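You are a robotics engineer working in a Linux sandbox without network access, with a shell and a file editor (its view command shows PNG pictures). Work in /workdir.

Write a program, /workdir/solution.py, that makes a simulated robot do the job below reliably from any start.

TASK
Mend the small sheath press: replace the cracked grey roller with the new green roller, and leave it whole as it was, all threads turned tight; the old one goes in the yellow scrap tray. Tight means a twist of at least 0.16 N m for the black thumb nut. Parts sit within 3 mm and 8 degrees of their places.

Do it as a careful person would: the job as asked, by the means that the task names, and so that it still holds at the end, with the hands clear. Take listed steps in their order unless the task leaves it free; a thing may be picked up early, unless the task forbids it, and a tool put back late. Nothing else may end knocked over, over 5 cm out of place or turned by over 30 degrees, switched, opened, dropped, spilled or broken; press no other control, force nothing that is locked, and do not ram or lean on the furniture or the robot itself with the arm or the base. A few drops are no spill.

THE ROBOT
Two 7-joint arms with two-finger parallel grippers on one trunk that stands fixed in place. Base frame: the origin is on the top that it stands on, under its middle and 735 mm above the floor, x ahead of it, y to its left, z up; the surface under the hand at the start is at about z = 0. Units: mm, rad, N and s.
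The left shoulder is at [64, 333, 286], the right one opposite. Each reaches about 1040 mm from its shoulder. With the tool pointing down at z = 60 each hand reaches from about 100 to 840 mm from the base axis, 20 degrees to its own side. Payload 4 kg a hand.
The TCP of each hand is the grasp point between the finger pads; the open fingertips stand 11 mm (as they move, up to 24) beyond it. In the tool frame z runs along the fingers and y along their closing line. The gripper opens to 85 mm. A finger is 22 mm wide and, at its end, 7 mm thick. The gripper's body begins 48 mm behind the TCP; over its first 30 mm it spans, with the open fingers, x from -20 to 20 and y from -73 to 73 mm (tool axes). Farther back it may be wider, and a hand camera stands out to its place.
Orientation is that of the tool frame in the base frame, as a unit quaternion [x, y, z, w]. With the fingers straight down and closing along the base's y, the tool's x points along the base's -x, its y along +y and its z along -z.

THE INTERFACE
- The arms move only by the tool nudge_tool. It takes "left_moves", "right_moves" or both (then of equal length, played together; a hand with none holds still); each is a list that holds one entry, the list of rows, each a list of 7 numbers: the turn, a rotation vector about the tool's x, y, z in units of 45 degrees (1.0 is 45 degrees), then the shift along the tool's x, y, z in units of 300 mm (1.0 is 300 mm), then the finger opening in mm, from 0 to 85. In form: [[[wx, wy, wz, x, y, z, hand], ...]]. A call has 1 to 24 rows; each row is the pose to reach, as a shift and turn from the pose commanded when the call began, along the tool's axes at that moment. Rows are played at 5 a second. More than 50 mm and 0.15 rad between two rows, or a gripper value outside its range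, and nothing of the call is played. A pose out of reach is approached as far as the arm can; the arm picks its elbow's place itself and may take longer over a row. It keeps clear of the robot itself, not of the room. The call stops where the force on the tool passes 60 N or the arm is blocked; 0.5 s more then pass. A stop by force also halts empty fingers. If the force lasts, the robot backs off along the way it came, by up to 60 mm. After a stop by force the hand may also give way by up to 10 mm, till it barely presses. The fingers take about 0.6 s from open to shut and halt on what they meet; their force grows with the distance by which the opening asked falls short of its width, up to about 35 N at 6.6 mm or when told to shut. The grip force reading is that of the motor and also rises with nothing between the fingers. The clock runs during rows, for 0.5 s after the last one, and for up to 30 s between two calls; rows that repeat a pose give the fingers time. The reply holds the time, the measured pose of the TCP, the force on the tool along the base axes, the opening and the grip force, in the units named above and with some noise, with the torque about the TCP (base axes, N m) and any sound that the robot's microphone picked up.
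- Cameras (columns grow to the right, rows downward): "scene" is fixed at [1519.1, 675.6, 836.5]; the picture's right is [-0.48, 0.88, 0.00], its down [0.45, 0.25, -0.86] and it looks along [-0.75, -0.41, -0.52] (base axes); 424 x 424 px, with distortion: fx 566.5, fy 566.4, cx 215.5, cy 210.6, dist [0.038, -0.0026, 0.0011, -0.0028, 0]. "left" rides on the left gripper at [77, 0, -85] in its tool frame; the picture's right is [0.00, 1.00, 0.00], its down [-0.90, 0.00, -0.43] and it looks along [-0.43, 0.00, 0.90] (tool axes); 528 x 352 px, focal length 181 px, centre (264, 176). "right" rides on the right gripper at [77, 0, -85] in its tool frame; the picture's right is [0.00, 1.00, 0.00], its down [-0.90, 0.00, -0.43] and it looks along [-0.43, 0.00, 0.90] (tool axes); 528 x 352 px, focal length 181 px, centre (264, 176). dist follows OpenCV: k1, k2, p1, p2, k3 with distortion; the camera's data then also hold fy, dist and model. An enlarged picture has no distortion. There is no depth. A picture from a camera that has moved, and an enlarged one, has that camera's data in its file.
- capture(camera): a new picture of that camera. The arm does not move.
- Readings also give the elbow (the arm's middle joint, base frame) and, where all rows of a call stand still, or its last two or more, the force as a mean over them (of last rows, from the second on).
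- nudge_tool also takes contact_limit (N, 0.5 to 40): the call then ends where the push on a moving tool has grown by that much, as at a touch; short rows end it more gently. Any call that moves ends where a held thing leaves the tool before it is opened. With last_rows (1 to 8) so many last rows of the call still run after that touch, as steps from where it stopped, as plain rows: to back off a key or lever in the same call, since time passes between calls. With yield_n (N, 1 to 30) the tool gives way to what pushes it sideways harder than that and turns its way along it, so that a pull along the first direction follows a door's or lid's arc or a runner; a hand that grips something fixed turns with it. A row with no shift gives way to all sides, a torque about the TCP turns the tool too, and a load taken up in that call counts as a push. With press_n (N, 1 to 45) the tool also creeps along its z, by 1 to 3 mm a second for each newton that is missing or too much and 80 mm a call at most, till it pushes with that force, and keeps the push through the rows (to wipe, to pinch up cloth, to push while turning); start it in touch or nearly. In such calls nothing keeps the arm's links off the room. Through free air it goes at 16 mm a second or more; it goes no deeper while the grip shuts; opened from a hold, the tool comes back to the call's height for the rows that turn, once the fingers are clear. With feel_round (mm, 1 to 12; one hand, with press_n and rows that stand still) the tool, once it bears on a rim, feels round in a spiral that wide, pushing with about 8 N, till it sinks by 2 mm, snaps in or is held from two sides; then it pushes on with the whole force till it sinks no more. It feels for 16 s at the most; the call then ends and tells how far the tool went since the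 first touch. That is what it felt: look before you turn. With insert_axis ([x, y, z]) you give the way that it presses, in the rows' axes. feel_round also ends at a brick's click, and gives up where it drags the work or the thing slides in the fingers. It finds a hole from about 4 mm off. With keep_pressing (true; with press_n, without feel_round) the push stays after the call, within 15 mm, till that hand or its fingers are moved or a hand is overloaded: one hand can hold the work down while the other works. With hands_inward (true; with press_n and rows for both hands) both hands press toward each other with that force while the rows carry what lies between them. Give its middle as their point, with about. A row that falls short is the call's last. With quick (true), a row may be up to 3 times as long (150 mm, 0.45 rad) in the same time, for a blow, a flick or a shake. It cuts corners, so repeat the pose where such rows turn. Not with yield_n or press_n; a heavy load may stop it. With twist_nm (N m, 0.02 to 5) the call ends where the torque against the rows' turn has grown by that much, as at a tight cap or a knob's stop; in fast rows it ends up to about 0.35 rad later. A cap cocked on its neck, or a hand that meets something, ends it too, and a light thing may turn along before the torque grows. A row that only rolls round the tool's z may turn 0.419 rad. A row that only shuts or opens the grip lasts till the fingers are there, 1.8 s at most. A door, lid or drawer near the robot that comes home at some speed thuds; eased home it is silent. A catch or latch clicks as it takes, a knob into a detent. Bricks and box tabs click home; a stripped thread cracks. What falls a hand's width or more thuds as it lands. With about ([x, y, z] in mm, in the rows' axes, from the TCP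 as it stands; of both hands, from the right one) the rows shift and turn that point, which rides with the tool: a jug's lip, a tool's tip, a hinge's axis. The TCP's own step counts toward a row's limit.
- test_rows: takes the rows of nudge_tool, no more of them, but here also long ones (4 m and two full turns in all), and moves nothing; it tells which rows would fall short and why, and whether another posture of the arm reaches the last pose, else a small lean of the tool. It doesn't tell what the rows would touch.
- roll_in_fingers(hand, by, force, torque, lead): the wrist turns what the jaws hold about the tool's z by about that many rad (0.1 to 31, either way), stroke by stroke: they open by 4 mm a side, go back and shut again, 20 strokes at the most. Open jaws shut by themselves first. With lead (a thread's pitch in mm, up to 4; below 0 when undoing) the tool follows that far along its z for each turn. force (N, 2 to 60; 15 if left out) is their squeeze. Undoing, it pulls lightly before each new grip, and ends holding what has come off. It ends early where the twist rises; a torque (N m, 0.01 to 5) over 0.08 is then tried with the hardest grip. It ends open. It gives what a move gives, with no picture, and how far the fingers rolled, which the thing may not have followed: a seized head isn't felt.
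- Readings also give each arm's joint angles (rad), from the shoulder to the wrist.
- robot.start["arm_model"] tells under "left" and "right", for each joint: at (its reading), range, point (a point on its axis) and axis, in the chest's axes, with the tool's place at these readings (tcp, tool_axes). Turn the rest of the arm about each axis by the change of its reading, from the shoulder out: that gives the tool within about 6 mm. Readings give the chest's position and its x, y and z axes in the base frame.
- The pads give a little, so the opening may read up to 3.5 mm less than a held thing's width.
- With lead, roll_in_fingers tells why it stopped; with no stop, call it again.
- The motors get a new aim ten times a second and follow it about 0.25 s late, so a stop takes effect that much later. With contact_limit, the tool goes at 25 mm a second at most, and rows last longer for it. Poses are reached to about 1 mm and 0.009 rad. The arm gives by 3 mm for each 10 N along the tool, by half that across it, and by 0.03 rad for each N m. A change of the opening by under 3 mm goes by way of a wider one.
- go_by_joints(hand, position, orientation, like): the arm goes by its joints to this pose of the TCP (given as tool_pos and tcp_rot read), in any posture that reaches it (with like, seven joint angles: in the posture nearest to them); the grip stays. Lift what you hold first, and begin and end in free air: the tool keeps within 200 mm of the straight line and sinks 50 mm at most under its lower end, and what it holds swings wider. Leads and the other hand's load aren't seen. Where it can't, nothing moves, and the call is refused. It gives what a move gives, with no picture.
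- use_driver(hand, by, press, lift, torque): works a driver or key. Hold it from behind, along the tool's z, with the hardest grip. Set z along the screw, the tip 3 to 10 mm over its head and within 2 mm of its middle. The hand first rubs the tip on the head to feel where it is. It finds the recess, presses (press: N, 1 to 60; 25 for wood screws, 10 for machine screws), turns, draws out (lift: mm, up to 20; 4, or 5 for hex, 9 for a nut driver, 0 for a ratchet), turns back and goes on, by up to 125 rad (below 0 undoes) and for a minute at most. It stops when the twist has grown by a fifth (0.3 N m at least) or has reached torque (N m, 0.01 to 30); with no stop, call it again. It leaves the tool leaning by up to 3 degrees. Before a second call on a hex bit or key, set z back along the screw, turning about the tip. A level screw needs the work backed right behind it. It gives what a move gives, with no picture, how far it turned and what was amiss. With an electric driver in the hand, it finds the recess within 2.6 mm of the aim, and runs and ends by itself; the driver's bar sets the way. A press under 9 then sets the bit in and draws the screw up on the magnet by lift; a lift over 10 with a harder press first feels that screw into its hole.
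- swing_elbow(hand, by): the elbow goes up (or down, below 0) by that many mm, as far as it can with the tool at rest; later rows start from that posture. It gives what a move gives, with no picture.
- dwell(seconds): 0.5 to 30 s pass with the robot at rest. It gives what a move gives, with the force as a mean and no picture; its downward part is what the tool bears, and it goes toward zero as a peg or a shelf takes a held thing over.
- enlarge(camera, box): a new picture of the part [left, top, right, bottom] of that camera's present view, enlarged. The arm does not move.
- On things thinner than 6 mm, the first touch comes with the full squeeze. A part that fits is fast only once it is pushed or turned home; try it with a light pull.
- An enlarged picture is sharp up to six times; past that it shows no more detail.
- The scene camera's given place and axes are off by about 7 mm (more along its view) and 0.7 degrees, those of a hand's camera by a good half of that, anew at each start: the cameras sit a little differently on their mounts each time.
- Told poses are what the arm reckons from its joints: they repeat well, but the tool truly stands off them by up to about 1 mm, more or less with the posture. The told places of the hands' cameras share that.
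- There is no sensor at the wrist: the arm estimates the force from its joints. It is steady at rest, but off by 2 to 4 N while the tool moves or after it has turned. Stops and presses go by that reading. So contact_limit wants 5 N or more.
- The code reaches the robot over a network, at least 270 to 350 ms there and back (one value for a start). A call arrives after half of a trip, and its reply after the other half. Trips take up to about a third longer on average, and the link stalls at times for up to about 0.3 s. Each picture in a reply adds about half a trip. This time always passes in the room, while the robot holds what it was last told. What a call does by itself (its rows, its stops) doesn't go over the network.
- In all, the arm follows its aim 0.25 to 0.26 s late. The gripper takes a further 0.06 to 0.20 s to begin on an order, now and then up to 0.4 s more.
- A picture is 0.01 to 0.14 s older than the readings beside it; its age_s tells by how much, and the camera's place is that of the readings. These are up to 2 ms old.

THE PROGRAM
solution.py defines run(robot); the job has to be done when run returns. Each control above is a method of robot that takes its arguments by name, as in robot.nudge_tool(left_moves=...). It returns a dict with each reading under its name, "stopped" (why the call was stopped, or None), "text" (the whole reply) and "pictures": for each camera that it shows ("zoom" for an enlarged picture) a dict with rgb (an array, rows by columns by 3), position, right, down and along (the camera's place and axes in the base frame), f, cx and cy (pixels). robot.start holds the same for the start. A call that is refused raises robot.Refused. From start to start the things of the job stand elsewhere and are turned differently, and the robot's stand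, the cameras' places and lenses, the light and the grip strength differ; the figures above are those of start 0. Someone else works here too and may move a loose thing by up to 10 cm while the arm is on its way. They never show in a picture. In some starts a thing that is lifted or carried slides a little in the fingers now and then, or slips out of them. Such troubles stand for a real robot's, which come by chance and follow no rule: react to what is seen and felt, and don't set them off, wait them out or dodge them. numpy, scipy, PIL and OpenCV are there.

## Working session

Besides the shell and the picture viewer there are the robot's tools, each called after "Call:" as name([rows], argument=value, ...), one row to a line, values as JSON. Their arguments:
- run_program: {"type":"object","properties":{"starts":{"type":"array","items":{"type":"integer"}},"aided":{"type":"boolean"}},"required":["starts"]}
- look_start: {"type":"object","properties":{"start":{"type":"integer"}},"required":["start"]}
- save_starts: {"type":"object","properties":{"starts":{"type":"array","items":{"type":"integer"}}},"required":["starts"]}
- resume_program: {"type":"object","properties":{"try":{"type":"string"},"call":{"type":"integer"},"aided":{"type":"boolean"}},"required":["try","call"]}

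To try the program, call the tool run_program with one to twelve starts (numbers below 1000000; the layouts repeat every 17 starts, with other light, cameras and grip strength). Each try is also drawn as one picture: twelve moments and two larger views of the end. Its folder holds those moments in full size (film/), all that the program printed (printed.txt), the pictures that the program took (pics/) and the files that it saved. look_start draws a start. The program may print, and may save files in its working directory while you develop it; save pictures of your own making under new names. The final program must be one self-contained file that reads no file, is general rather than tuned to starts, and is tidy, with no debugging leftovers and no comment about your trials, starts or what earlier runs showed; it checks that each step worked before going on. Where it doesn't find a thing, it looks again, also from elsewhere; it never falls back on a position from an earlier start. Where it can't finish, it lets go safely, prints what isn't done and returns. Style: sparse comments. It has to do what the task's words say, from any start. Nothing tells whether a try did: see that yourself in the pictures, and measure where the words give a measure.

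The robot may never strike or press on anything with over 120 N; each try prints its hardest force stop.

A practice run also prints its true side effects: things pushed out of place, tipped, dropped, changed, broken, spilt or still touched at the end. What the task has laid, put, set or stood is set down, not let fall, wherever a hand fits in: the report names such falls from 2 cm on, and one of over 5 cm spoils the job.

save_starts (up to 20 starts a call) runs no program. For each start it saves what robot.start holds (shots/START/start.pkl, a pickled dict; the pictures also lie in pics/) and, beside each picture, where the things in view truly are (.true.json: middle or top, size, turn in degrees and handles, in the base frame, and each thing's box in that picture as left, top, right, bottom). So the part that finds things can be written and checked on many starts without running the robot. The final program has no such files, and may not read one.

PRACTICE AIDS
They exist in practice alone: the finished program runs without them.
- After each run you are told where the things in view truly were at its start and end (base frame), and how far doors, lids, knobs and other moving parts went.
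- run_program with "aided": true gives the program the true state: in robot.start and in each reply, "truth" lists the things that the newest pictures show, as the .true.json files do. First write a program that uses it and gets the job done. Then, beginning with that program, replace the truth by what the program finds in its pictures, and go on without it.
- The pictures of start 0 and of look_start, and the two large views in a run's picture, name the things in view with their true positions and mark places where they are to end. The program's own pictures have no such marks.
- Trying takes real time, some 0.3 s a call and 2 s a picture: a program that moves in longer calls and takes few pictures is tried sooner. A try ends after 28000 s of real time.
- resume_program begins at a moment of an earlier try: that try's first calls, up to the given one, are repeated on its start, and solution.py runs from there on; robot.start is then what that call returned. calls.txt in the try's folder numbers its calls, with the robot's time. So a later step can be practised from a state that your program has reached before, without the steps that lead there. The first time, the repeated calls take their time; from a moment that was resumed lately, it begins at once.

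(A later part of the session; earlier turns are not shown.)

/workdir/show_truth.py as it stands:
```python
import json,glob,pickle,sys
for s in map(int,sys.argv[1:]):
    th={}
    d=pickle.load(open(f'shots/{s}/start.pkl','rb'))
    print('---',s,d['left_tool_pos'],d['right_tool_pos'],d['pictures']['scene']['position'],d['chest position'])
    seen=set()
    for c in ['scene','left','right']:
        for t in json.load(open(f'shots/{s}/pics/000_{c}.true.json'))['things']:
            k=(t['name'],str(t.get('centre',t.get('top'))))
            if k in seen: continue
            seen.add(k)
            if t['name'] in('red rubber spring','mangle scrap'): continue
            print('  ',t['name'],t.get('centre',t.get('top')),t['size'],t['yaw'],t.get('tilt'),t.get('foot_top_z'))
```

View /tmp/m_scene0.png

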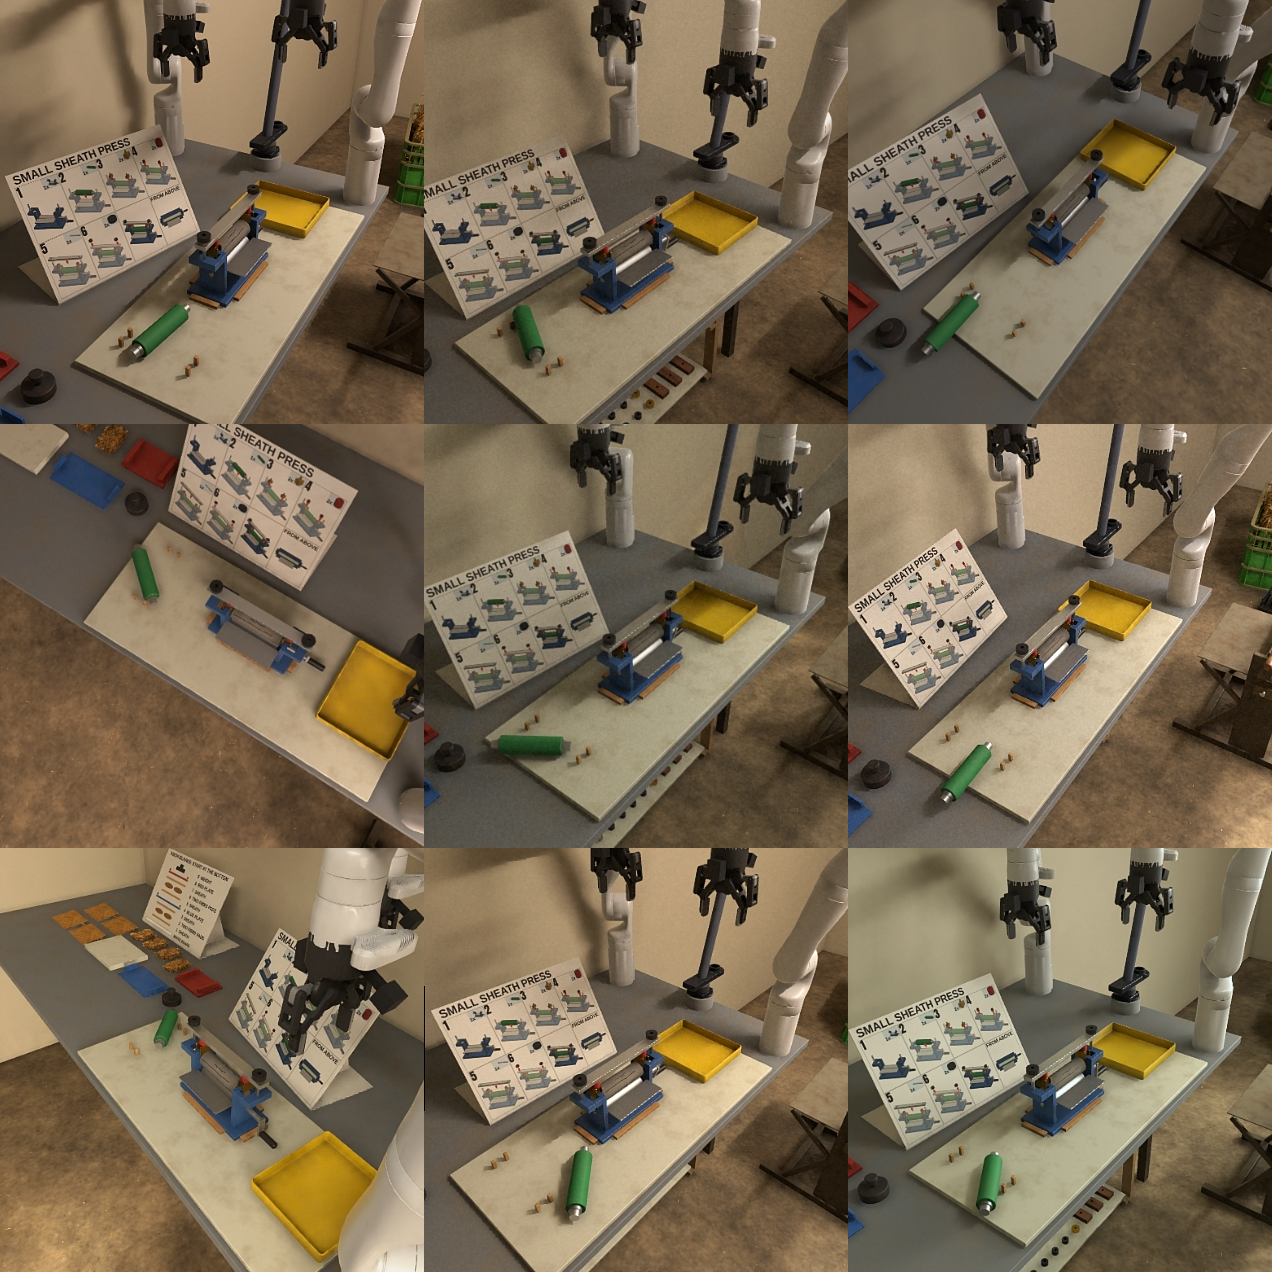

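View /tmp/m_scene1.png

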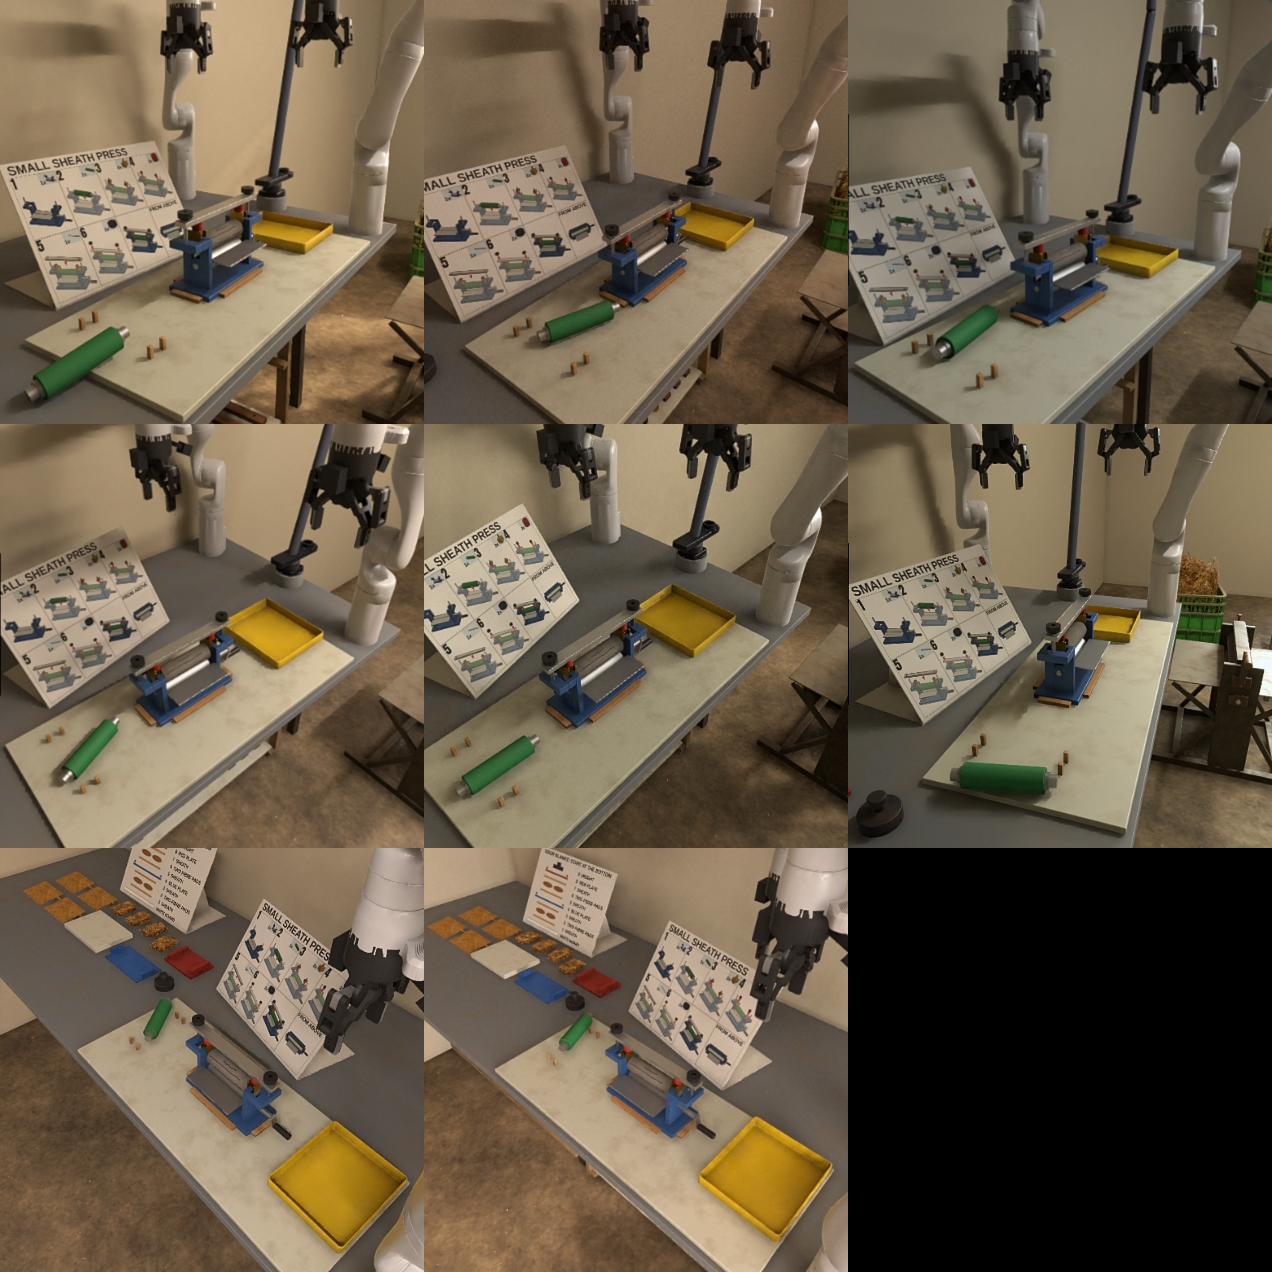

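```bash
cd /workdir; sed -i "s/t\['size'\],t\['yaw'\]/t.get('size'),t.get('yaw')/" show_truth.py; python3 show_truth.py $(seq 0 16); cat shots/1/pics/000_scene.true.json
```

```text
--- 0 [308.8, 214.9, 454.5] [368.4, -72.4, 393.9] [1519.1  675.6  836.5] [-0.1, 0.1, 285.9]
   green roller [831.0, 156.0, 32.0] [167.0, 40.0, 40.0] 174.0 0 [12.0, 52.0]
   brass bearing block [658.0, 179.0, 138.0] [21.0, 32.0, 42.0] -180.0 3 [117.0, 160.0]
   brass bearing block [502.0, 179.0, 138.0] [21.0, 32.0, 42.0] -180.0 3 [117.0, 160.0]
   top bar [580.0, 179.0, 168.0] [264.0, 26.0, 10.0] 180.0 3 [163.0, 174.0]
   black thumb nut [695.0, 179.0, 182.0] [30.0, 30.0, 16.0] -180.0 0 [174.0, 190.0]
   black thumb nut [465.0, 179.0, 182.0] [30.0, 30.0, 16.0] -180.0 0 [174.0, 190.0]
   cracked grey roller [580.0, 178.0, 108.0] [167.0, 40.0, 40.0] -180.0 6 [86.0, 130.0]
   sheath press leaflet [619.0, -134.0, 133.0] [420.0, 193.0, 265.0] 163.0 0 [0.0, 265.0]
   yellow scrap tray [265.0, 168.0, 27.0] [190.0, 220.0, 30.0] -180.0 0 [12.0, 42.0]
--- 1 [358.3, 286.7, 394.3] [373.7, -45.5, 463.6] [1344.5  921.9  869.5] [0.1, -0.1, 285.8]
   green roller [856.0, 152.0, 32.0] [167.0, 40.0, 40.0] -116.0 0 [12.0, 52.0]
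   brass bearing block [658.0, 179.0, 139.0] [21.0, 32.0, 42.0] -180.0 2 [117.0, 160.0]
   brass bearing block [502.0, 179.0, 138.0] [21.0, 32.0, 42.0] 180.0 2 [117.0, 160.0]
   top bar [580.0, 179.0, 168.0] [264.0, 26.0, 10.0] 180.0 2 [163.0, 174.0]
   black thumb nut [695.0, 179.0, 182.0] [30.0, 30.0, 16.0] -180.0 0 [174.0, 190.0]
   black thumb nut [465.0, 179.0, 182.0] [30.0, 30.0, 16.0] -180.0 0 [174.0, 190.0]
   cracked grey roller [580.0, 178.0, 108.0] [167.0, 40.0, 40.0] -180.0 3 [87.0, 129.0]
   small sheath press crank [567.0, 178.0, 66.0] None None None None
   yellow scrap tray [265.0, 168.0, 27.0] [190.0, 220.0, 30.0] -180.0 0 [12.0, 42.0]
   small sheath press [580.0, 191.0, 98.0] [252.0, 125.0, 172.0] -180.0 0 [12.0, 184.0]
   repair work board [565.0, 211.0, 17.0] [800.0, 335.0, 34.0] -180.0 0 [0.0, 34.0]
--- 2 [405.9, 362.7, 370.3] [459.1, -25.7, 383.0] [1139.1  571.3  948.5] [0.0, 0.1, 285.8]
   green roller [953.0, 132.0, 32.0] [167.0, 40.0, 40.0] -179.0 0 [12.0, 52.0]
   brass bearing block [658.0, 178.0, 139.0] [21.0, 32.0, 42.0] -180.0 2 [117.0, 160.0]
   brass bearing block [502.0, 178.0, 139.0] [21.0, 32.0, 42.0] 180.0 2 [117.0, 160.0]
   top bar [580.0, 179.0, 169.0] [264.0, 26.0, 10.0] 180.0 2 [163.0, 174.0]
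   black thumb nut [695.0, 179.0, 182.0] [30.0, 30.0, 16.0] -180.0 0 [174.0, 190.0]
   black thumb nut [465.0, 179.0, 182.0] [30.0, 30.0, 16.0] -180.0 0 [174.0, 190.0]
   cracked grey roller [580.0, 178.0, 108.0] [167.0, 40.0, 40.0] -180.0 1 [87.0, 128.0]
   small sheath press crank [567.0, 178.0, 66.0] None None None None
   small sheath press [580.0, 191.0, 98.0] [252.0, 125.0, 172.0] -180.0 0 [12.0, 184.0]
   sheath press leaflet [741.0, -106.0, 133.0] [420.0, 193.0, 265.0] 173.0 0 [0.0, 265.0]
   yellow scrap tray [265.0, 168.0, 27.0] [190.0, 220.0, 30.0] -180.0 0 [12.0, 42.0]
   repair work board [565.0, 211.0, 17.0] [800.0, 335.0, 34.0] -180.0 0 [0.0, 34.0]
--- 3 [300.9, 226.0, 416.1] [376.3, -15.2, 475.4] [ 486.7  507.8 1131.4] [0.1, -0.1, 285.6]
   green roller [899.0, 195.0, 32.0] [167.0, 40.0, 40.0] 139.0 0 [12.0, 52.0]
   brass bearing block [658.0, 179.0, 138.0] [21.0, 32.0, 42.0] 180.0 2 [117.0, 160.0]
   brass bearing block [502.0, 179.0, 138.0] [21.0, 32.0, 42.0] 180.0 2 [117.0, 160.0]
   top bar [580.0, 179.0, 168.0] [264.0, 26.0, 10.0] -180.0 2 [163.0, 174.0]
   black thumb nut [695.0, 179.0, 182.0] [30.0, 30.0, 16.0] -180.0 0 [174.0, 190.0]
   black thumb nut [465.0, 179.0, 182.0] [30.0, 30.0, 16.0] -180.0 0 [174.0, 190.0]
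   cracked grey roller [580.0, 178.0, 108.0] [167.0, 40.0, 40.0] 180.0 7 [86.0, 130.0]
   yellow scrap tray [265.0, 168.0, 27.0] [190.0, 220.0, 30.0] -180.0 0 [12.0, 42.0]
   small sheath press crank [567.0, 178.0, 66.0] None None None None
--- 4 [399.7, 368.6, 406.5] [456.6, -58.2, 397.9] [1430.4  858.2  935.9] [0.0, 0.1, 285.9]
   green roller [928.0, 157.0, 32.0] [167.0, 40.0, 40.0] 126.0 0 [12.0, 52.0]
   brass bearing block [658.0, 179.0, 138.0] [21.0, 32.0, 42.0] -180.0 3 [117.0, 160.0]
   brass bearing block [502.0, 179.0, 138.0] [21.0, 32.0, 42.0] -180.0 3 [117.0, 160.0]
   top bar [580.0, 179.0, 168.0] [264.0, 26.0, 10.0] 180.0 3 [163.0, 174.0]
   black thumb nut [695.0, 179.0, 182.0] [30.0, 30.0, 16.0] -180.0 0 [174.0, 190.0]
   black thumb nut [465.0, 179.0, 182.0] [30.0, 30.0, 16.0] -180.0 0 [174.0, 190.0]
   cracked grey roller [580.0, 178.0, 108.0] [167.0, 40.0, 40.0] -180.0 6 [86.0, 130.0]
   sheath press leaflet [696.0, -119.0, 133.0] [420.0, 193.0, 265.0] 173.0 0 [0.0, 265.0]
   small sheath press crank [567.0, 178.0, 66.0] None None None None
   small sheath press [580.0, 191.0, 98.0] [252.0, 125.0, 172.0] -180.0 0 [12.0, 184.0]
--- 5 [344.0, 304.8, 429.6] [371.0, -62.8, 443.7] [1473.3  777.1 1021.8] [-0.1, -0.0, 285.9]
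   green roller [948.0, 206.0, 32.0] [167.0, 40.0, 40.0] 4.0 0 [12.0, 52.0]
   brass bearing block [658.0, 179.0, 138.0] [21.0, 32.0, 42.0] 180.0 3 [117.0, 160.0]
   brass bearing block [502.0, 179.0, 138.0] [21.0, 32.0, 42.0] 180.0 3 [117.0, 160.0]
   top bar [580.0, 179.0, 168.0] [264.0, 26.0, 10.0] -180.0 3 [163.0, 174.0]
   black thumb nut [695.0, 179.0, 182.0] [30.0, 30.0, 16.0] -180.0 0 [174.0, 190.0]
   black thumb nut [465.0, 179.0, 182.0] [30.0, 30.0, 16.0] -180.0 0 [174.0, 190.0]
   cracked grey roller [580.0, 178.0, 108.0] [167.0, 40.0, 40.0] 180.0 6 [86.0, 130.0]
   yellow scrap tray [265.0, 168.0, 27.0] [190.0, 220.0, 30.0] 180.0 0 [12.0, 42.0]
   small sheath press crank [567.0, 178.0, 66.0] None None None None
--- 6 [290.6, 238.5, 419.5] [456.6, -53.6, 380.6] [-20.1 651.1 782.9] [-0.1, -0.1, 286.0]
   green roller [895.0, 141.0, 32.0] [167.0, 40.0, 40.0] -45.0 0 [12.0, 52.0]
   brass bearing block [658.0, 178.0, 138.0] [21.0, 32.0, 42.0] 180.0 3 [117.0, 160.0]
   brass bearing block [502.0, 178.0, 138.0] [21.0, 32.0, 42.0] 180.0 3 [117.0, 160.0]
   top bar [580.0, 178.0, 168.0] [264.0, 26.0, 10.0] -180.0 2 [163.0, 174.0]
   black thumb nut [695.0, 179.0, 182.0] [30.0, 30.0, 16.0] -180.0 0 [174.0, 190.0]
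   black thumb nut [465.0, 179.0, 182.0] [30.0, 30.0, 16.0] -180.0 0 [174.0, 190.0]
   cracked grey roller [580.0, 179.0, 108.0] [167.0, 40.0, 40.0] -180.0 6 [86.0, 130.0]
   sheath press leaflet [636.0, -114.0, 133.0] [420.0, 193.0, 265.0] 170.0 0 [0.0, 265.0]
   small sheath press crank [567.0, 179.0, 66.0] None None None None
   yellow scrap tray [265.0, 168.0, 27.0] [190.0, 220.0, 30.0] -180.0 0 [12.0, 42.0]
   small sheath press [580.0, 191.0, 98.0] [252.0, 125.0, 172.0] -180.0 0 [12.0, 184.0]
--- 7 [295.4, 232.6, 445.0] [376.8, -16.9, 464.4] [1103.8  721.2  761.3] [-0.1, 0.1, 285.7]
   green roller [797.0, 275.0, 32.0] [167.0, 40.0, 40.0] 42.0 0 [12.0, 52.0]
   brass bearing block [658.0, 179.0, 138.0] [21.0, 32.0, 42.0] 180.0 3 [117.0, 160.0]
   brass bearing block [502.0, 179.0, 138.0] [21.0, 32.0, 42.0] -180.0 3 [117.0, 160.0]
   top bar [579.0, 179.0, 168.0] [264.0, 26.0, 10.0] 180.0 3 [163.0, 174.0]
   black thumb nut [695.0, 179.0, 182.0] [30.0, 30.0, 16.0] -180.0 0 [174.0, 190.0]
   black thumb nut [465.0, 179.0, 182.0] [30.0, 30.0, 16.0] -180.0 0 [174.0, 190.0]
   cracked grey roller [580.0, 178.0, 108.0] [167.0, 40.0, 40.0] 180.0 6 [86.0, 130.0]
   yellow scrap tray [265.0, 168.0, 27.0] [190.0, 220.0, 30.0] -180.0 0 [12.0, 42.0]
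--- 8 [309.1, 214.7, 425.0] [458.6, -32.8, 376.7] [1494.9  877.3  865.6] [0.0, 0.1, 285.8]
   green roller [900.0, 227.0, 32.0] [167.0, 40.0, 40.0] -143.0 0 [12.0, 52.0]
   brass bearing block [658.0, 178.0, 138.0] [21.0, 32.0, 42.0] 180.0 2 [117.0, 160.0]
   brass bearing block [502.0, 178.0, 138.0] [21.0, 32.0, 42.0] -180.0 3 [117.0, 160.0]
   top bar [580.0, 178.0, 168.0] [264.0, 26.0, 10.0] 180.0 2 [163.0, 174.0]
   black thumb nut [695.0, 179.0, 182.0] [30.0, 30.0, 16.0] -180.0 0 [174.0, 190.0]
   black thumb nut [465.0, 179.0, 182.0] [30.0, 30.0, 16.0] -180.0 0 [174.0, 190.0]
   cracked grey roller [580.0, 179.0, 108.0] [167.0, 40.0, 40.0] 180.0 7 [86.0, 130.0]
   sheath press leaflet [701.0, -100.0, 133.0] [420.0, 193.0, 265.0] 176.0 0 [0.0, 265.0]
   small sheath press crank [567.0, 178.0, 66.0] None None None None
   small sheath press [580.0, 191.0, 98.0] [252.0, 125.0, 172.0] -180.0 0 [12.0, 184.0]
   yellow scrap tray [265.0, 168.0, 27.0] [190.0, 220.0, 30.0] -180.0 0 [12.0, 42.0]
--- 9 [278.4, 253.5, 458.6] [371.7, -59.3, 443.3] [1391.6  722.3  459.6] [0.2, 0.0, 285.8]
   green roller [973.0, 195.0, 31.0] [167.0, 40.0, 40.0] 170.0 10 [-3.0, 65.0]
   brass bearing block [658.0, 179.0, 139.0] [21.0, 32.0, 42.0] -180.0 1 [117.0, 160.0]
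   brass bearing block [502.0, 179.0, 139.0] [21.0, 32.0, 42.0] -180.0 1 [117.0, 160.0]
   top bar [580.0, 179.0, 169.0] [264.0, 26.0, 10.0] -180.0 1 [163.0, 174.0]
   black thumb nut [695.0, 179.0, 182.0] [30.0, 30.0, 16.0] -180.0 0 [174.0, 190.0]
   black thumb nut [465.0, 179.0, 182.0] [30.0, 30.0, 16.0] -180.0 0 [174.0, 190.0]
   cracked grey roller [580.0, 178.0, 108.0] [167.0, 40.0, 40.0] -180.0 1 [88.0, 128.0]
   yellow scrap tray [265.0, 168.0, 27.0] [190.0, 220.0, 30.0] -180.0 0 [12.0, 42.0]
--- 10 [294.2, 234.6, 435.4] [373.7, -46.3, 466.2] [1233.2  658.9  548. ] [-0.2, -0.0, 285.8]
   green roller [803.0, 185.0, 32.0] [167.0, 40.0, 40.0] -21.0 0 [12.0, 52.0]
   brass bearing block [658.0, 179.0, 138.0] [21.0, 32.0, 42.0] 180.0 3 [117.0, 160.0]
   brass bearing block [502.0, 179.0, 138.0] [21.0, 32.0, 42.0] 180.0 3 [117.0, 160.0]
   top bar [580.0, 179.0, 168.0] [264.0, 26.0, 10.0] -180.0 3 [163.0, 174.0]
   black thumb nut [695.0, 179.0, 182.0] [30.0, 30.0, 16.0] -180.0 0 [174.0, 190.0]
   black thumb nut [465.0, 179.0, 182.0] [30.0, 30.0, 16.0] -180.0 0 [174.0, 190.0]
   cracked grey roller [580.0, 178.0, 108.0] [167.0, 40.0, 40.0] 180.0 6 [86.0, 130.0]
   yellow scrap tray [265.0, 168.0, 27.0] [190.0, 220.0, 30.0] 180.0 0 [12.0, 42.0]
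--- 11 [419.3, 345.2, 417.2] [459.1, -28.3, 398.4] [1262.8  692.9  411.9] [-0.0, 0.0, 285.8]
   green roller [809.0, 142.0, 32.0] [167.0, 40.0, 40.0] -168.0 0 [12.0, 52.0]
   brass bearing block [658.0, 178.0, 138.0] [21.0, 32.0, 42.0] 180.0 3 [117.0, 160.0]
   brass bearing block [502.0, 178.0, 138.0] [21.0, 32.0, 42.0] -180.0 3 [117.0, 160.0]
   top bar [580.0, 178.0, 168.0] [264.0, 26.0, 10.0] 180.0 3 [163.0, 174.0]
   black thumb nut [695.0, 179.0, 182.0] [30.0, 30.0, 16.0] -180.0 0 [174.0, 190.0]
   black thumb nut [465.0, 179.0, 182.0] [30.0, 30.0, 16.0] -180.0 0 [174.0, 190.0]
   cracked grey roller [580.0, 179.0, 108.0] [167.0, 40.0, 40.0] 180.0 6 [86.0, 130.0]
   sheath press leaflet [703.0, -102.0, 133.0] [420.0, 193.0, 265.0] -172.0 0 [0.0, 265.0]
   small sheath press crank [567.0, 179.0, 66.0] None None None None
   small sheath press [580.0, 191.0, 98.0] [252.0, 125.0, 172.0] -180.0 0 [12.0, 184.0]
--- 12 [383.1, 385.8, 449.5] [456.3, -53.0, 388.2] [992.8 762.1 779.1] [0.1, -0.1, 285.8]
   green roller [836.0, 189.0, 32.0] [167.0, 40.0, 40.0] -158.0 0 [12.0, 52.0]
   brass bearing block [658.0, 179.0, 138.0] [21.0, 32.0, 42.0] 180.0 3 [117.0, 160.0]
   brass bearing block [502.0, 179.0, 138.0] [21.0, 32.0, 42.0] 180.0 3 [117.0, 160.0]
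   top bar [579.0, 179.0, 168.0] [264.0, 26.0, 10.0] -180.0 3 [163.0, 174.0]
   black thumb nut [695.0, 179.0, 182.0] [30.0, 30.0, 16.0] -180.0 0 [174.0, 190.0]
   black thumb nut [465.0, 179.0, 182.0] [30.0, 30.0, 16.0] -180.0 0 [174.0, 190.0]
   cracked grey roller [580.0, 178.0, 108.0] [167.0, 40.0, 40.0] 180.0 6 [86.0, 130.0]
   sheath press leaflet [663.0, -133.0, 133.0] [420.0, 193.0, 265.0] -168.0 0 [0.0, 265.0]
   small sheath press crank [567.0, 178.0, 66.0] None None None None
   small sheath press [580.0, 191.0, 98.0] [252.0, 125.0, 172.0] -180.0 0 [12.0, 184.0]
--- 13 [295.6, 233.8, 429.8] [459.6, -3.9, 391.9] [1050.3  717.   770.9] [-0.0, -0.2, 285.8]
   green roller [850.0, 195.0, 32.0] [167.0, 40.0, 40.0] -4.0 0 [12.0, 52.0]
   brass bearing block [658.0, 179.0, 139.0] [21.0, 32.0, 42.0] -180.0 2 [117.0, 160.0]
   brass bearing block [502.0, 179.0, 139.0] [21.0, 32.0, 42.0] -180.0 2 [117.0, 160.0]
   top bar [579.0, 179.0, 169.0] [264.0, 26.0, 10.0] -180.0 2 [163.0, 174.0]
   black thumb nut [695.0, 179.0, 182.0] [30.0, 30.0, 16.0] -180.0 0 [174.0, 190.0]
   black thumb nut [465.0, 179.0, 182.0] [30.0, 30.0, 16.0] -180.0 0 [174.0, 190.0]
   cracked grey roller [580.0, 178.0, 108.0] [167.0, 40.0, 40.0] -180.0 2 [87.0, 129.0]
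   sheath press leaflet [603.0, -153.0, 133.0] [420.0, 193.0, 265.0] -165.0 0 [0.0, 265.0]
   small sheath press crank [567.0, 178.0, 66.0] None None None None
   small sheath press [580.0, 191.0, 98.0] [252.0, 125.0, 172.0] -180.0 0 [12.0, 184.0]
   yellow scrap tray [265.0, 168.0, 27.0] [190.0, 220.0, 30.0] -180.0 0 [12.0, 42.0]
--- 14 [292.9, 236.0, 447.6] [369.6, -68.5, 414.7] [1424.8  440.8  513.1] [-0.0, -0.1, 285.7]
   green roller [945.0, 182.0, 32.0] [167.0, 40.0, 40.0] -78.0 0 [12.0, 52.0]
   brass bearing block [658.0, 179.0, 139.0] [21.0, 32.0, 42.0] -180.0 1 [117.0, 160.0]
   brass bearing block [502.0, 179.0, 139.0] [21.0, 32.0, 42.0] -180.0 2 [117.0, 160.0]
   top bar [580.0, 179.0, 169.0] [264.0, 26.0, 10.0] -180.0 1 [163.0, 174.0]
   black thumb nut [695.0, 179.0, 182.0] [30.0, 30.0, 16.0] -180.0 0 [174.0, 190.0]
   black thumb nut [465.0, 179.0, 182.0] [30.0, 30.0, 16.0] -180.0 0 [174.0, 190.0]
   cracked grey roller [580.0, 178.0, 108.0] [167.0, 40.0, 40.0] -180.0 1 [88.0, 128.0]
   sheath press leaflet [607.0, -112.0, 133.0] [420.0, 193.0, 265.0] 171.0 0 [0.0, 265.0]
   yellow scrap tray [265.0, 168.0, 27.0] [190.0, 220.0, 30.0] -180.0 0 [12.0, 42.0]
--- 15 [301.5, 224.9, 468.5] [376.0, -17.9, 346.3] [ 97.5 659.1 878.6] [0.1, -0.1, 285.8]
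   green roller [904.0, 155.0, 32.0] [167.0, 40.0, 40.0] -56.0 0 [12.0, 52.0]
   brass bearing block [658.0, 179.0, 138.0] [21.0, 32.0, 42.0] -180.0 3 [117.0, 160.0]
   brass bearing block [502.0, 179.0, 138.0] [21.0, 32.0, 42.0] 180.0 3 [117.0, 160.0]
   top bar [580.0, 179.0, 168.0] [264.0, 26.0, 10.0] -180.0 3 [163.0, 174.0]
   black thumb nut [695.0, 179.0, 182.0] [30.0, 30.0, 16.0] -180.0 0 [174.0, 190.0]
   black thumb nut [465.0, 179.0, 182.0] [30.0, 30.0, 16.0] -180.0 0 [174.0, 190.0]
   cracked grey roller [580.0, 178.0, 108.0] [167.0, 40.0, 40.0] -180.0 7 [86.0, 130.0]
   small sheath press crank [567.0, 178.0, 66.0] None None None None
   yellow scrap tray [265.0, 168.0, 27.0] [190.0, 220.0, 30.0] 180.0 0 [12.0, 42.0]
   small sheath press [580.0, 191.0, 98.0] [252.0, 125.0, 172.0] -180.0 0 [12.0, 184.0]
   sheath press leaflet [699.0, -129.0, 133.0] [420.0, 193.0, 265.0] 168.0 0 [0.0, 265.0]
--- 16 [313.9, 206.9, 468.8] [457.7, -40.5, 400.7] [106.  729.9 834.2] [-0.1, -0.0, 285.7]
   green roller [909.0, 139.0, 32.0] [167.0, 40.0, 40.0] 110.0 0 [12.0, 52.0]
   brass bearing block [658.0, 179.0, 139.0] [21.0, 32.0, 42.0] 180.0 2 [117.0, 160.0]
   brass bearing block [502.0, 179.0, 138.0] [21.0, 32.0, 42.0] -180.0 2 [117.0, 160.0]
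   top bar [580.0, 179.0, 168.0] [264.0, 26.0, 10.0] 180.0 2 [163.0, 174.0]
   black thumb nut [695.0, 179.0, 182.0] [30.0, 30.0, 16.0] -180.0 0 [174.0, 190.0]
   black thumb nut [465.0, 179.0, 182.0] [30.0, 30.0, 16.0] -180.0 0 [174.0, 190.0]
   cracked grey roller [580.0, 178.0, 108.0] [167.0, 40.0, 40.0] 180.0 3 [87.0, 129.0]
   sheath press leaflet [671.0, -117.0, 133.0] [420.0, 193.0, 265.0] 170.0 0 [0.0, 265.0]
   small sheath press crank [567.0, 178.0, 66.0] None None None None
   small sheath press [580.0, 191.0, 98.0] [252.0, 125.0, 172.0] -180.0 0 [12.0, 184.0]
{"time_s": 0.0, "things": [{"name": "green roller", "centre": [856.0, 152.0, 32.0], "size": [167.0, 40.0, 40.0], "yaw": -116.0, "tilt": 0, "foot_top_z": [12.0, 52.0], "box": [88, 303, 121, 364]}, {"name": "brass bearing block", "centre": [658.0, 179.0, 139.0], "size": [21.0, 32.0, 42.0], "yaw": -180.0, "tilt": 2, "foot_top_z": [117.0, 160.0], "box": [171, 250, 188, 263]}, {"name": "red rubber spring", "centre": [658.0, 179.0, 153.0], "size": [22.0, 21.0, 20.0], "yaw": 180.0, "tilt": 2, "foot_top_z": [143.0, 164.0], "box": [174, 246, 185, 254]}, {"name": "brass bearing block", "centre": [502.0, 179.0, 138.0], "size": [21.0, 32.0, 42.0], "yaw": 180.0, "tilt": 2, "foot_top_z": [117.0, 160.0], "box": [219, 221, 234, 233]}, {"name": "red rubber spring", "centre": [502.0, 179.0, 153.0], "size": [22.0, 21.0, 20.0], "yaw": -180.0, "tilt": 2, "foot_top_z": [143.0, 164.0], "box": [222, 216, 232, 224]}, {"name": "top bar", "centre": [580.0, 179.0, 168.0], "size": [264.0, 26.0, 10.0], "yaw": 180.0, "tilt": 2, "foot_top_z": [163.0, 174.0], "box": [156, 203, 246, 257]}, {"name": "black thumb nut", "centre": [695.0, 179.0, 182.0], "size": [30.0, 30.0, 16.0], "yaw": -180.0, "tilt": 0, "foot_top_z": [174.0, 190.0], "box":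 [159, 237, 172, 249]}, {"name": "black thumb nut", "centre": [465.0, 179.0, 182.0], "size": [30.0, 30.0, 16.0], "yaw": -180.0, "tilt": 0, "foot_top_z": [174.0, 190.0], "box": [231, 195, 243, 207]}, {"name": "cracked grey roller", "centre": [580.0, 178.0, 108.0], "size": [167.0, 40.0, 40.0], "yaw": -180.0, "tilt": 3, "foot_top_z": [87.0, 129.0], "box": [175, 229, 228, 267]}, {"name": "mangle scrap", "top": [265.0, 169.0, 16.0], "size": [184.0, 214.0], "yaw": -180.0}, {"name": "small sheath press crank", "centre": [567.0, 178.0, 66.0], "moves": "turns", "axis": [-1.0, 0.0, 0.0], "pivot": [580.0, 179.0, 68.0], "now": 10.8, "shut_open": [0.0, 360.0], "box": [176, 234, 254, 282]}, {"name": "yellow scrap tray", "centre": [265.0, 168.0, 27.0], "size": [190.0, 220.0, 30.0], "yaw": -180.0, "tilt": 0, "foot_top_z": [12.0, 42.0], "box": [233, 191, 334, 255]}, {"name": "small sheath press", "centre": [580.0, 191.0, 98.0], "size": [252.0, 125.0, 172.0], "yaw": -180.0, "tilt": 0, "foot_top_z": [12.0, 184.0], "box": [154, 212, 250, 314]}, {"name": "repair work board", "centre": [565.0, 211.0, 17.0], "size": [800.0, 335.0, 34.0], "yaw": -180.0, "tilt": 0, "foot_top_z": [0.0, 34.0], "box": [29, 225, 368, 428]}]}
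```

View /tmp/m_left0.png

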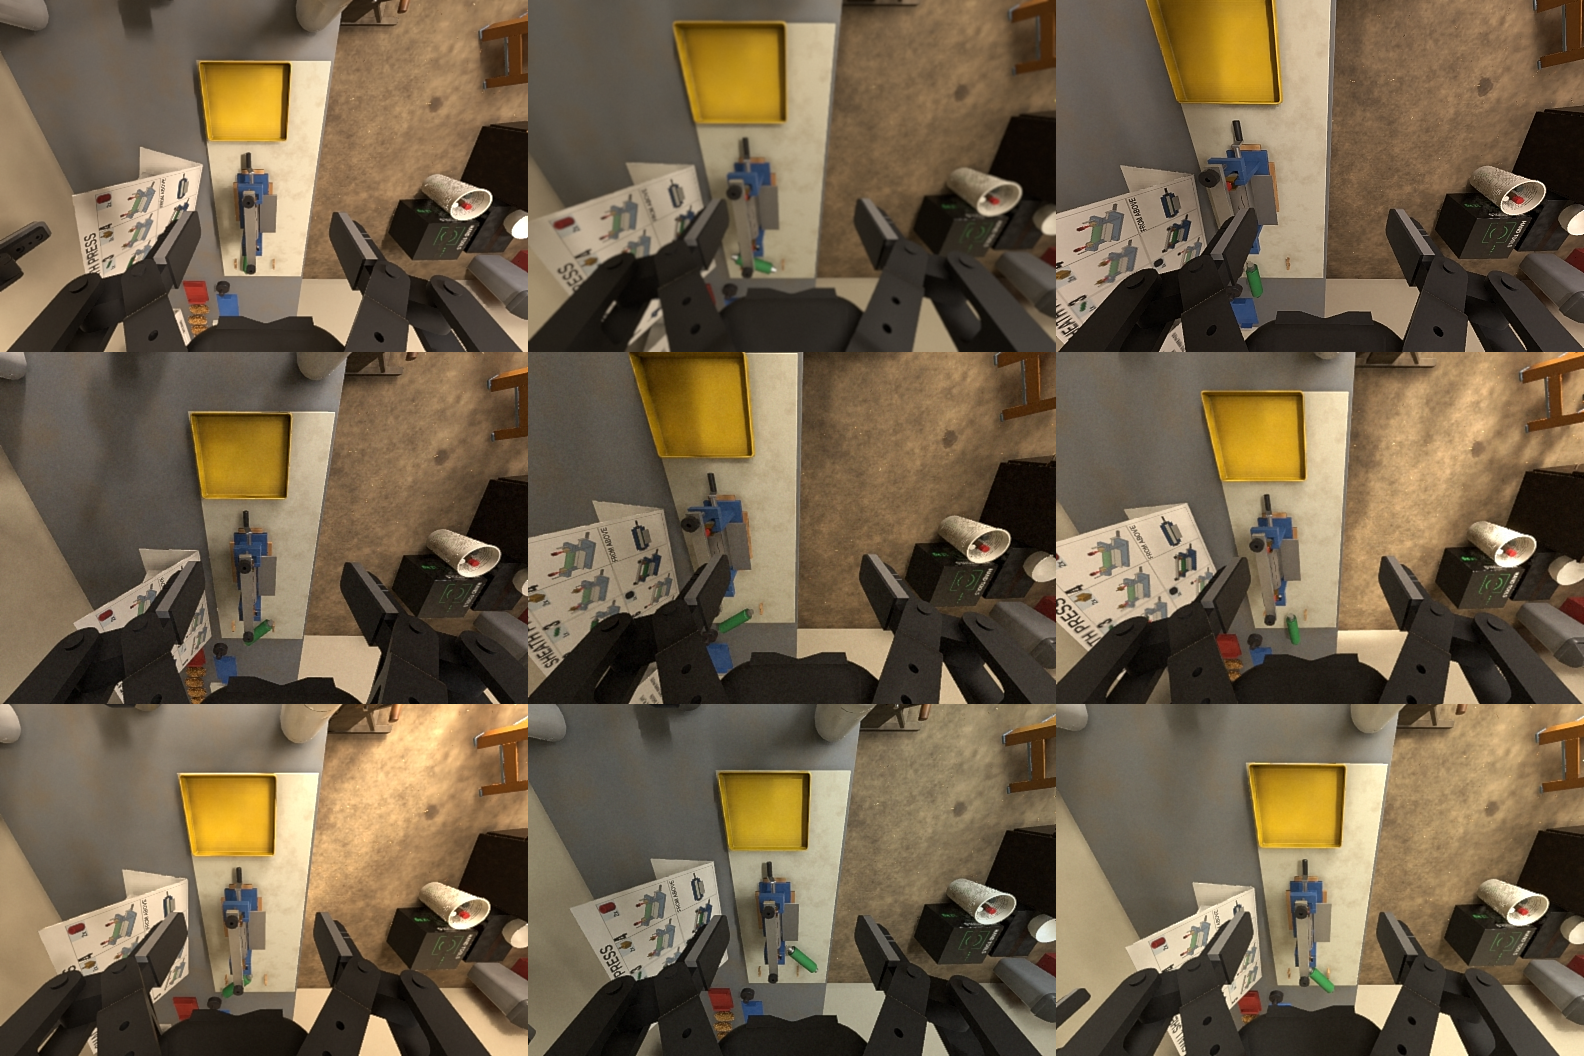

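```bash
cd /workdir; python3 - <<'E'
import pickle,numpy as np
from scipy.spatial.transform import Rotation as Rot
np.set_printoptions(precision=3,suppress=True)
for s in range(17):
    d=pickle.load(open(f'shots/{s}/start.pkl','rb'))
    for h in ['left']:
        R=Rot.from_quat(d[h+'_tcp_rot']).as_matrix();p=np.array(d[h+'_tool_pos']);c=d['pictures'][h]
        print(s,h,R.T@(c['position']-p),R.T@c['along'],R.T@c['right'],c['f'],c['cx'],c['cy'],c['rgb'].shape,c.get('dist'),d[h+'_joint angles'], d['pictures']['scene']['f'])
E
cat > solution.py <<'E'
import numpy as np, pickle
from scipy.spatial.transform import Rotation as Rot
from PIL import Image

def pose(r,h): return np.array(r[h+'_tool_pos'],float), Rot.from_quat(r[h+'_tcp_rot']).as_matrix()
def down(yaw=0, pitch=0, roll=0):
    return (Rot.from_euler('z',yaw,degrees=True)*Rot.from_euler('y',pitch,degrees=True)*Rot.from_euler('x',roll,degrees=True)).as_matrix()@np.diag([-1.,1,-1])
def run(robot):
    st={'r':robot.start}
    def go(p,R,g=85,h='left'):
        for _ in range(4):
            p0,R0=pose(st['r'],h)
            d=R0.T@(np.array(p)-p0); w=Rot.from_matrix(R0.T@R).as_rotvec()
            n=int(max(np.linalg.norm(d)/40,np.linalg.norm(w)/0.13))+1
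            rows=[[*(w*k/n/(np.pi/4)),*(d*k/n/300),g] for k in range(1,min(n,24)+1)]
            st['r']=robot.nudge_tool(**{h+'_moves':[rows]})
            if n<=24: break
        print(st['r']['text']); print(list(st['r']['pictures']))
    r=robot.enlarge(camera='scene',box=[0,120,205,310]); print(r['text']); print({k:(v if k!='rgb' else v.shape) for k,v in r['pictures']['zoom'].items()})
    robot.enlarge(camera='scene',box=[180,180,290,320])
    go([520,180,330],down())
    robot.enlarge(camera='left',box=[176,80,352,300])
    go([580,260,260],down(-90,20))
    r=robot.enlarge(camera='left',box=[130,60,400,240]);print({k:(v if k!='rgb' else v.shape) for k,v in r['pictures']['zoom'].items()})
    go([600,100,260],down(-90,-20))
    robot.enlarge(camera='left',box=[100,60,264,240])
    robot.enlarge(camera='left',box=[264,60,430,240])
    go([580,300,130],down(-90,-50))
    robot.enlarge(camera='left',box=[130,60,400,240])
E
```

```text
0 left [ 76.73    0.    -85.054] [-0.429 -0.003  0.903] [-0.001  1.     0.003] 180.8 264.0 176.0 (352, 528, 3) None [0.894, -0.103, 0.401, 1.477, 0.04, 1.758, 2.655] 566.5
1 left [ 76.801   0.476 -85.001] [-0.43  -0.     0.903] [0.002 1.    0.001] 180.8 264.0 176.0 (352, 528, 3) None [1.41, -0.147, 1.115, 1.635, 0.129, 1.571, 2.845] 566.5
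2 left [ 76.73    0.054 -85.054] [-0.43   0.001  0.903] [ 0.     1.    -0.001] 180.8 264.0 176.0 (352, 528, 3) None [1.908, -0.553, 1.344, 1.6, 0.541, 1.663, 2.594] 443.0
3 left [ 77.1  -0.2 -85.1] [-0.429 -0.001  0.903] [-0.001  1.     0.   ] 180.8 264.0 176.0 (352, 528, 3) None [0.895, -0.147, 0.403, 1.634, 0.058, 1.644, 2.651] 470.0
4 left [ 76.9    -0.116 -85.   ] [-0.43   0.002  0.903] [ 0.001  1.    -0.001] 180.8 264.0 176.0 (352, 528, 3) None [1.923, -0.59, 1.25, 1.499, 0.572, 1.806, 2.557] 566.5
5 left [ 76.86    0.4   -85.208] [-0.43  -0.001  0.903] [-0.     1.     0.001] 180.8 264.0 176.0 (352, 528, 3) None [1.695, -0.379, 1.087, 1.557, 0.34, 1.754, 2.569] 561.9
6 left [ 76.9    -0.069 -84.7  ] [-0.43   0.     0.903] [-0.  1. -0.] 180.8 264.0 176.0 (352, 528, 3) None [0.869, -0.183, 0.386, 1.649, 0.066, 1.66, 2.658] 456.8
7 left [ 76.97    0.1   -84.946] [-0.431  0.     0.902] [0. 1. 0.] 180.8 264.0 176.0 (352, 528, 3) None [1.559, -0.271, 0.827, 1.559, 0.202, 1.766, 2.433] 415.9
8 left [ 77.   -0.1 -84.8] [-0.431 -0.001  0.902] [-0.002  1.     0.001] 180.8 264.0 176.0 (352, 528, 3) None [0.885, -0.112, 0.391, 1.58, 0.044, 1.667, 2.649] 566.5
9 left [ 76.7    -0.147 -84.9  ] [-0.429  0.002  0.903] [ 0.001  1.    -0.002] 180.8 264.0 176.0 (352, 528, 3) None [1.234, -0.264, 0.609, 1.548, 0.155, 1.81, 2.534] 484.4
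10 left [ 77.13   -0.024 -85.055] [-0.429  0.     0.903] [-0.  1. -0.] 180.8 264.0 176.0 (352, 528, 3) None [1.707, -0.339, 0.873, 1.599, 0.264, 1.758, 2.332] 398.5
11 left [ 76.629  -0.043 -85.155] [-0.43  -0.001  0.903] [-0.     1.     0.001] 180.8 264.0 176.0 (352, 528, 3) None [2.016, -0.478, 1.436, 1.417, 0.489, 1.768, 2.649] 429.0
12 left [ 77.031   0.024 -84.955] [-0.43  -0.001  0.903] [-0.001  1.     0.001] 180.8 264.0 176.0 (352, 528, 3) None [-0.094, 0.038, 0.086, 1.363, -0.002, 1.738, -2.964] 421.8
13 left [ 76.971  -0.017 -85.246] [-0.43   0.001  0.903] [ 0.001  1.    -0.   ] 180.8 264.0 176.0 (352, 528, 3) None [1.602, -0.297, 0.85, 1.613, 0.222, 1.726, 2.398] 453.1
14 left [ 76.4   0.  -85.1] [-0.431  0.001  0.902] [ 0.     1.    -0.001] 180.8 264.0 176.0 (352, 528, 3) None [1.614, -0.3, 0.84, 1.557, 0.229, 1.785, 2.393] 427.1
15 left [ 76.899  -0.354 -85.   ] [-0.431  0.002  0.902] [ 0.     1.    -0.002] 180.8 264.0 176.0 (352, 528, 3) None [1.635, -0.243, 0.897, 1.457, 0.195, 1.833, 2.442] 452.2
16 left [ 77.      0.146 -84.8  ] [-0.429  0.     0.903] [0.001 1.    0.   ] 180.8 264.0 176.0 (352, 528, 3) None [0.599, -0.061, 0.14, 1.4, 0.009, 1.803, 2.684] 440.4
```

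Call:
run_program(starts=[0], aided=true)

```text
start 0: the program ran to its end; ended at 11 s after 11 calls; force stops 0; side effects: none; picture: runs/002_start0/film.png
truly, at the start (base frame, mm): green roller middle [831.0, 156.0, 32.0], turned 174.0 degrees; brass bearing block middle [658.0, 179.0, 138.0], turned -180.0 degrees; red rubber spring middle [658.0, 180.0, 153.0], turned -180.0 degrees; brass bearing block middle [502.0, 179.0, 138.0], turned -180.0 degrees; red rubber spring middle [502.0, 180.0, 153.0], turned 180.0 degrees; top bar middle [580.0, 179.0, 168.0], turned 180.0 degrees; black thumb nut middle [695.0, 179.0, 182.0], turned -180.0 degrees; black thumb nut middle [465.0, 179.0, 182.0], turned -180.0 degrees; cracked grey roller middle [580.0, 178.0, 108.0], turned -180.0 degrees; mangle scrap top [265.0, 169.0, 16.0], turned -180.0 degrees; sheath press leaflet middle [619.0, -134.0, 133.0], turned 163.0 degrees; yellow scrap tray middle [265.0, 168.0, 27.0], turned -180.0 degrees
truly, at the end (base frame, mm): green roller middle [831.0, 156.0, 32.0], turned 174.0 degrees; brass bearing block middle [658.0, 179.0, 138.0], turned -180.0 degrees; red rubber spring middle [658.0, 180.0, 153.0], turned -180.0 degrees; brass bearing block middle [502.0, 179.0, 138.0], turned -180.0 degrees; red rubber spring middle [502.0, 180.0, 153.0], turned 180.0 degrees; top bar middle [580.0, 179.0, 168.0], turned 180.0 degrees; black thumb nut middle [695.0, 179.0, 182.0], turned -180.0 degrees; black thumb nut middle [465.0, 179.0, 182.0], turned -180.0 degrees; cracked grey roller middle [580.0, 178.0, 108.0], turned -180.0 degrees; mangle scrap top [265.0, 169.0, 16.0], turned -180.0 degrees; small sheath press crank middle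 [567.0, 178.0, 66.0], turned to 17.4 degrees (shut 0.0, open 360.0); small sheath press middle [580.0, 191.0, 98.0], turned -180.0 degrees; repair work board middle [565.0, 211.0, 17.0], turned -180.0 degrees; yellow scrap tray middle [265.0, 168.0, 27.0], turned -180.0 degrees; sheath press leaflet middle [619.0, -134.0, 133.0], turned 163.0 degrees
truly, parts that move: small sheath press crank turns from 0 (shut) to 360 (open) degrees: 17.4 at the start, 17.4 to 17.4 on the way, 17.4 at the end
0, 0.001, 0.0]
right_ft_force: [0.5, -0.1, 0.4]
right_ft_torque: [0.04, 0.04, 0.02]
right_grip_width: 85.1
right_grip_force: 0.1
right_joint angles: [0.672, 0.209, -0.026, 1.344, 0.005, 1.588, 2.447]
right_elbow: [131.9, -280.0, 696.8]
left joints allow a turn about the tool's z of: [0.0, -6.283]
chest position: [-0.1, 0.1, 285.9]
chest axes: [[1.0, 0.0, 0.0], [0.0, 1.0, 0.0], [0.0, 0.0, 1.0]]
[]
{'position': array([511.1, 265.9, 388.1]), 'right': array([0.774 , 0.6292, 0.0704]), 'down': array([ 0.5988, -0.7636,  0.2419]), 'along': array([ 0.206 , -0.145 , -0.9678]), 'f': 353.5, 'cx': 262.0, 'cy': 226.8, 'age_s': 0.131, 'rgb': (352, 528, 3)}
clock: 8.4
left_tool_pos: [554.8, 216.0, 286.5]
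left_tcp_rot: [0.445, 0.892, 0.061, -0.055]
left_ft_force: [-1.5, -1.5, 2.3]
left_ft_torque: [-0.03, -0.16, 0.08]
left_grip_width: 85.1
left_grip_force: 0.1
left_joint angles: [-0.218, 1.084, -1.717, 1.143, 1.218, 2.047, 3.061]
left_elbow: [417.1, 422.0, 487.9]
left hand out of reach, approached as far as the arm can: row 1 (row 1: joint 6, 7 at its end (1 is at the shoulder); short by 10.0 mm and 0.07 rad)
right_tool_pos: [368.4, -72.4, 393.9]
right_tcp_rot: [-0.001, 1.0, 0.001, 0.0]
right_ft_force: [0.4, 0.2, 0.1]
right_ft_torque: [-0.04, 0.04, 0.03]
right_grip_width: 85.1
right_grip_force: 0.0
right_joint angles: [0.672, 0.209, -0.026, 1.344, 0.005, 1.588, 2.447]
right_elbow: [131.9, -280.0, 696.8]
left joints allow a turn about the tool's z of: [0.0, -6.283]
chest position: [-0.1, 0.1, 285.9]
chest axes: [[1.0, 0.0, 0.0], [0.0, 1.0, 0.0], [0.0, 0.0, 1.0]]
[]
clock: 10.6
left_tool_pos: [556.9, 227.8, 262.5]
left_tcp_rot: [0.486, 0.874, 0.008, 0.0]
left_ft_force: [-2.3, 0.0, 1.9]
left_ft_torque: [-0.18, -0.25, 0.08]
left_grip_width: 85.1
left_grip_force: 0.0
left_joint angles: [-0.33, 1.251, -1.99, 1.311, 1.354, 2.051, 3.058]
left_elbow: [432.1, 472.0, 424.0]
left hand out of reach, approached as far as the arm can: row 2 (row 2: joint 6, 7 at its end (1 is at the shoulder); short by 9.0 mm and 0.07 rad)
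right_tool_pos: [368.4, -72.2, 393.9]
right_tcp_rot: [-0.002, 1.0, 0.001, 0.0]
right_ft_force: [0.1, -0.1, -0.1]
right_ft_torque: [-0.07, -0.09, 0.04]
right_grip_width: 85.1
right_grip_force: 0.0
right_joint angles: [0.672, 0.209, -0.026, 1.342, 0.005, 1.588, 2.447]
right_elbow: [131.9, -280.0, 696.8]
left joints allow a turn about the tool's z of: [0.0, -6.283]
chest position: [-0.1, 0.1, 285.9]
chest axes: [[1.0, 0.0001, 0.0], [-0.0001, 1.0, 0.0], [0.0, 0.0, 1.0]]
[]
```

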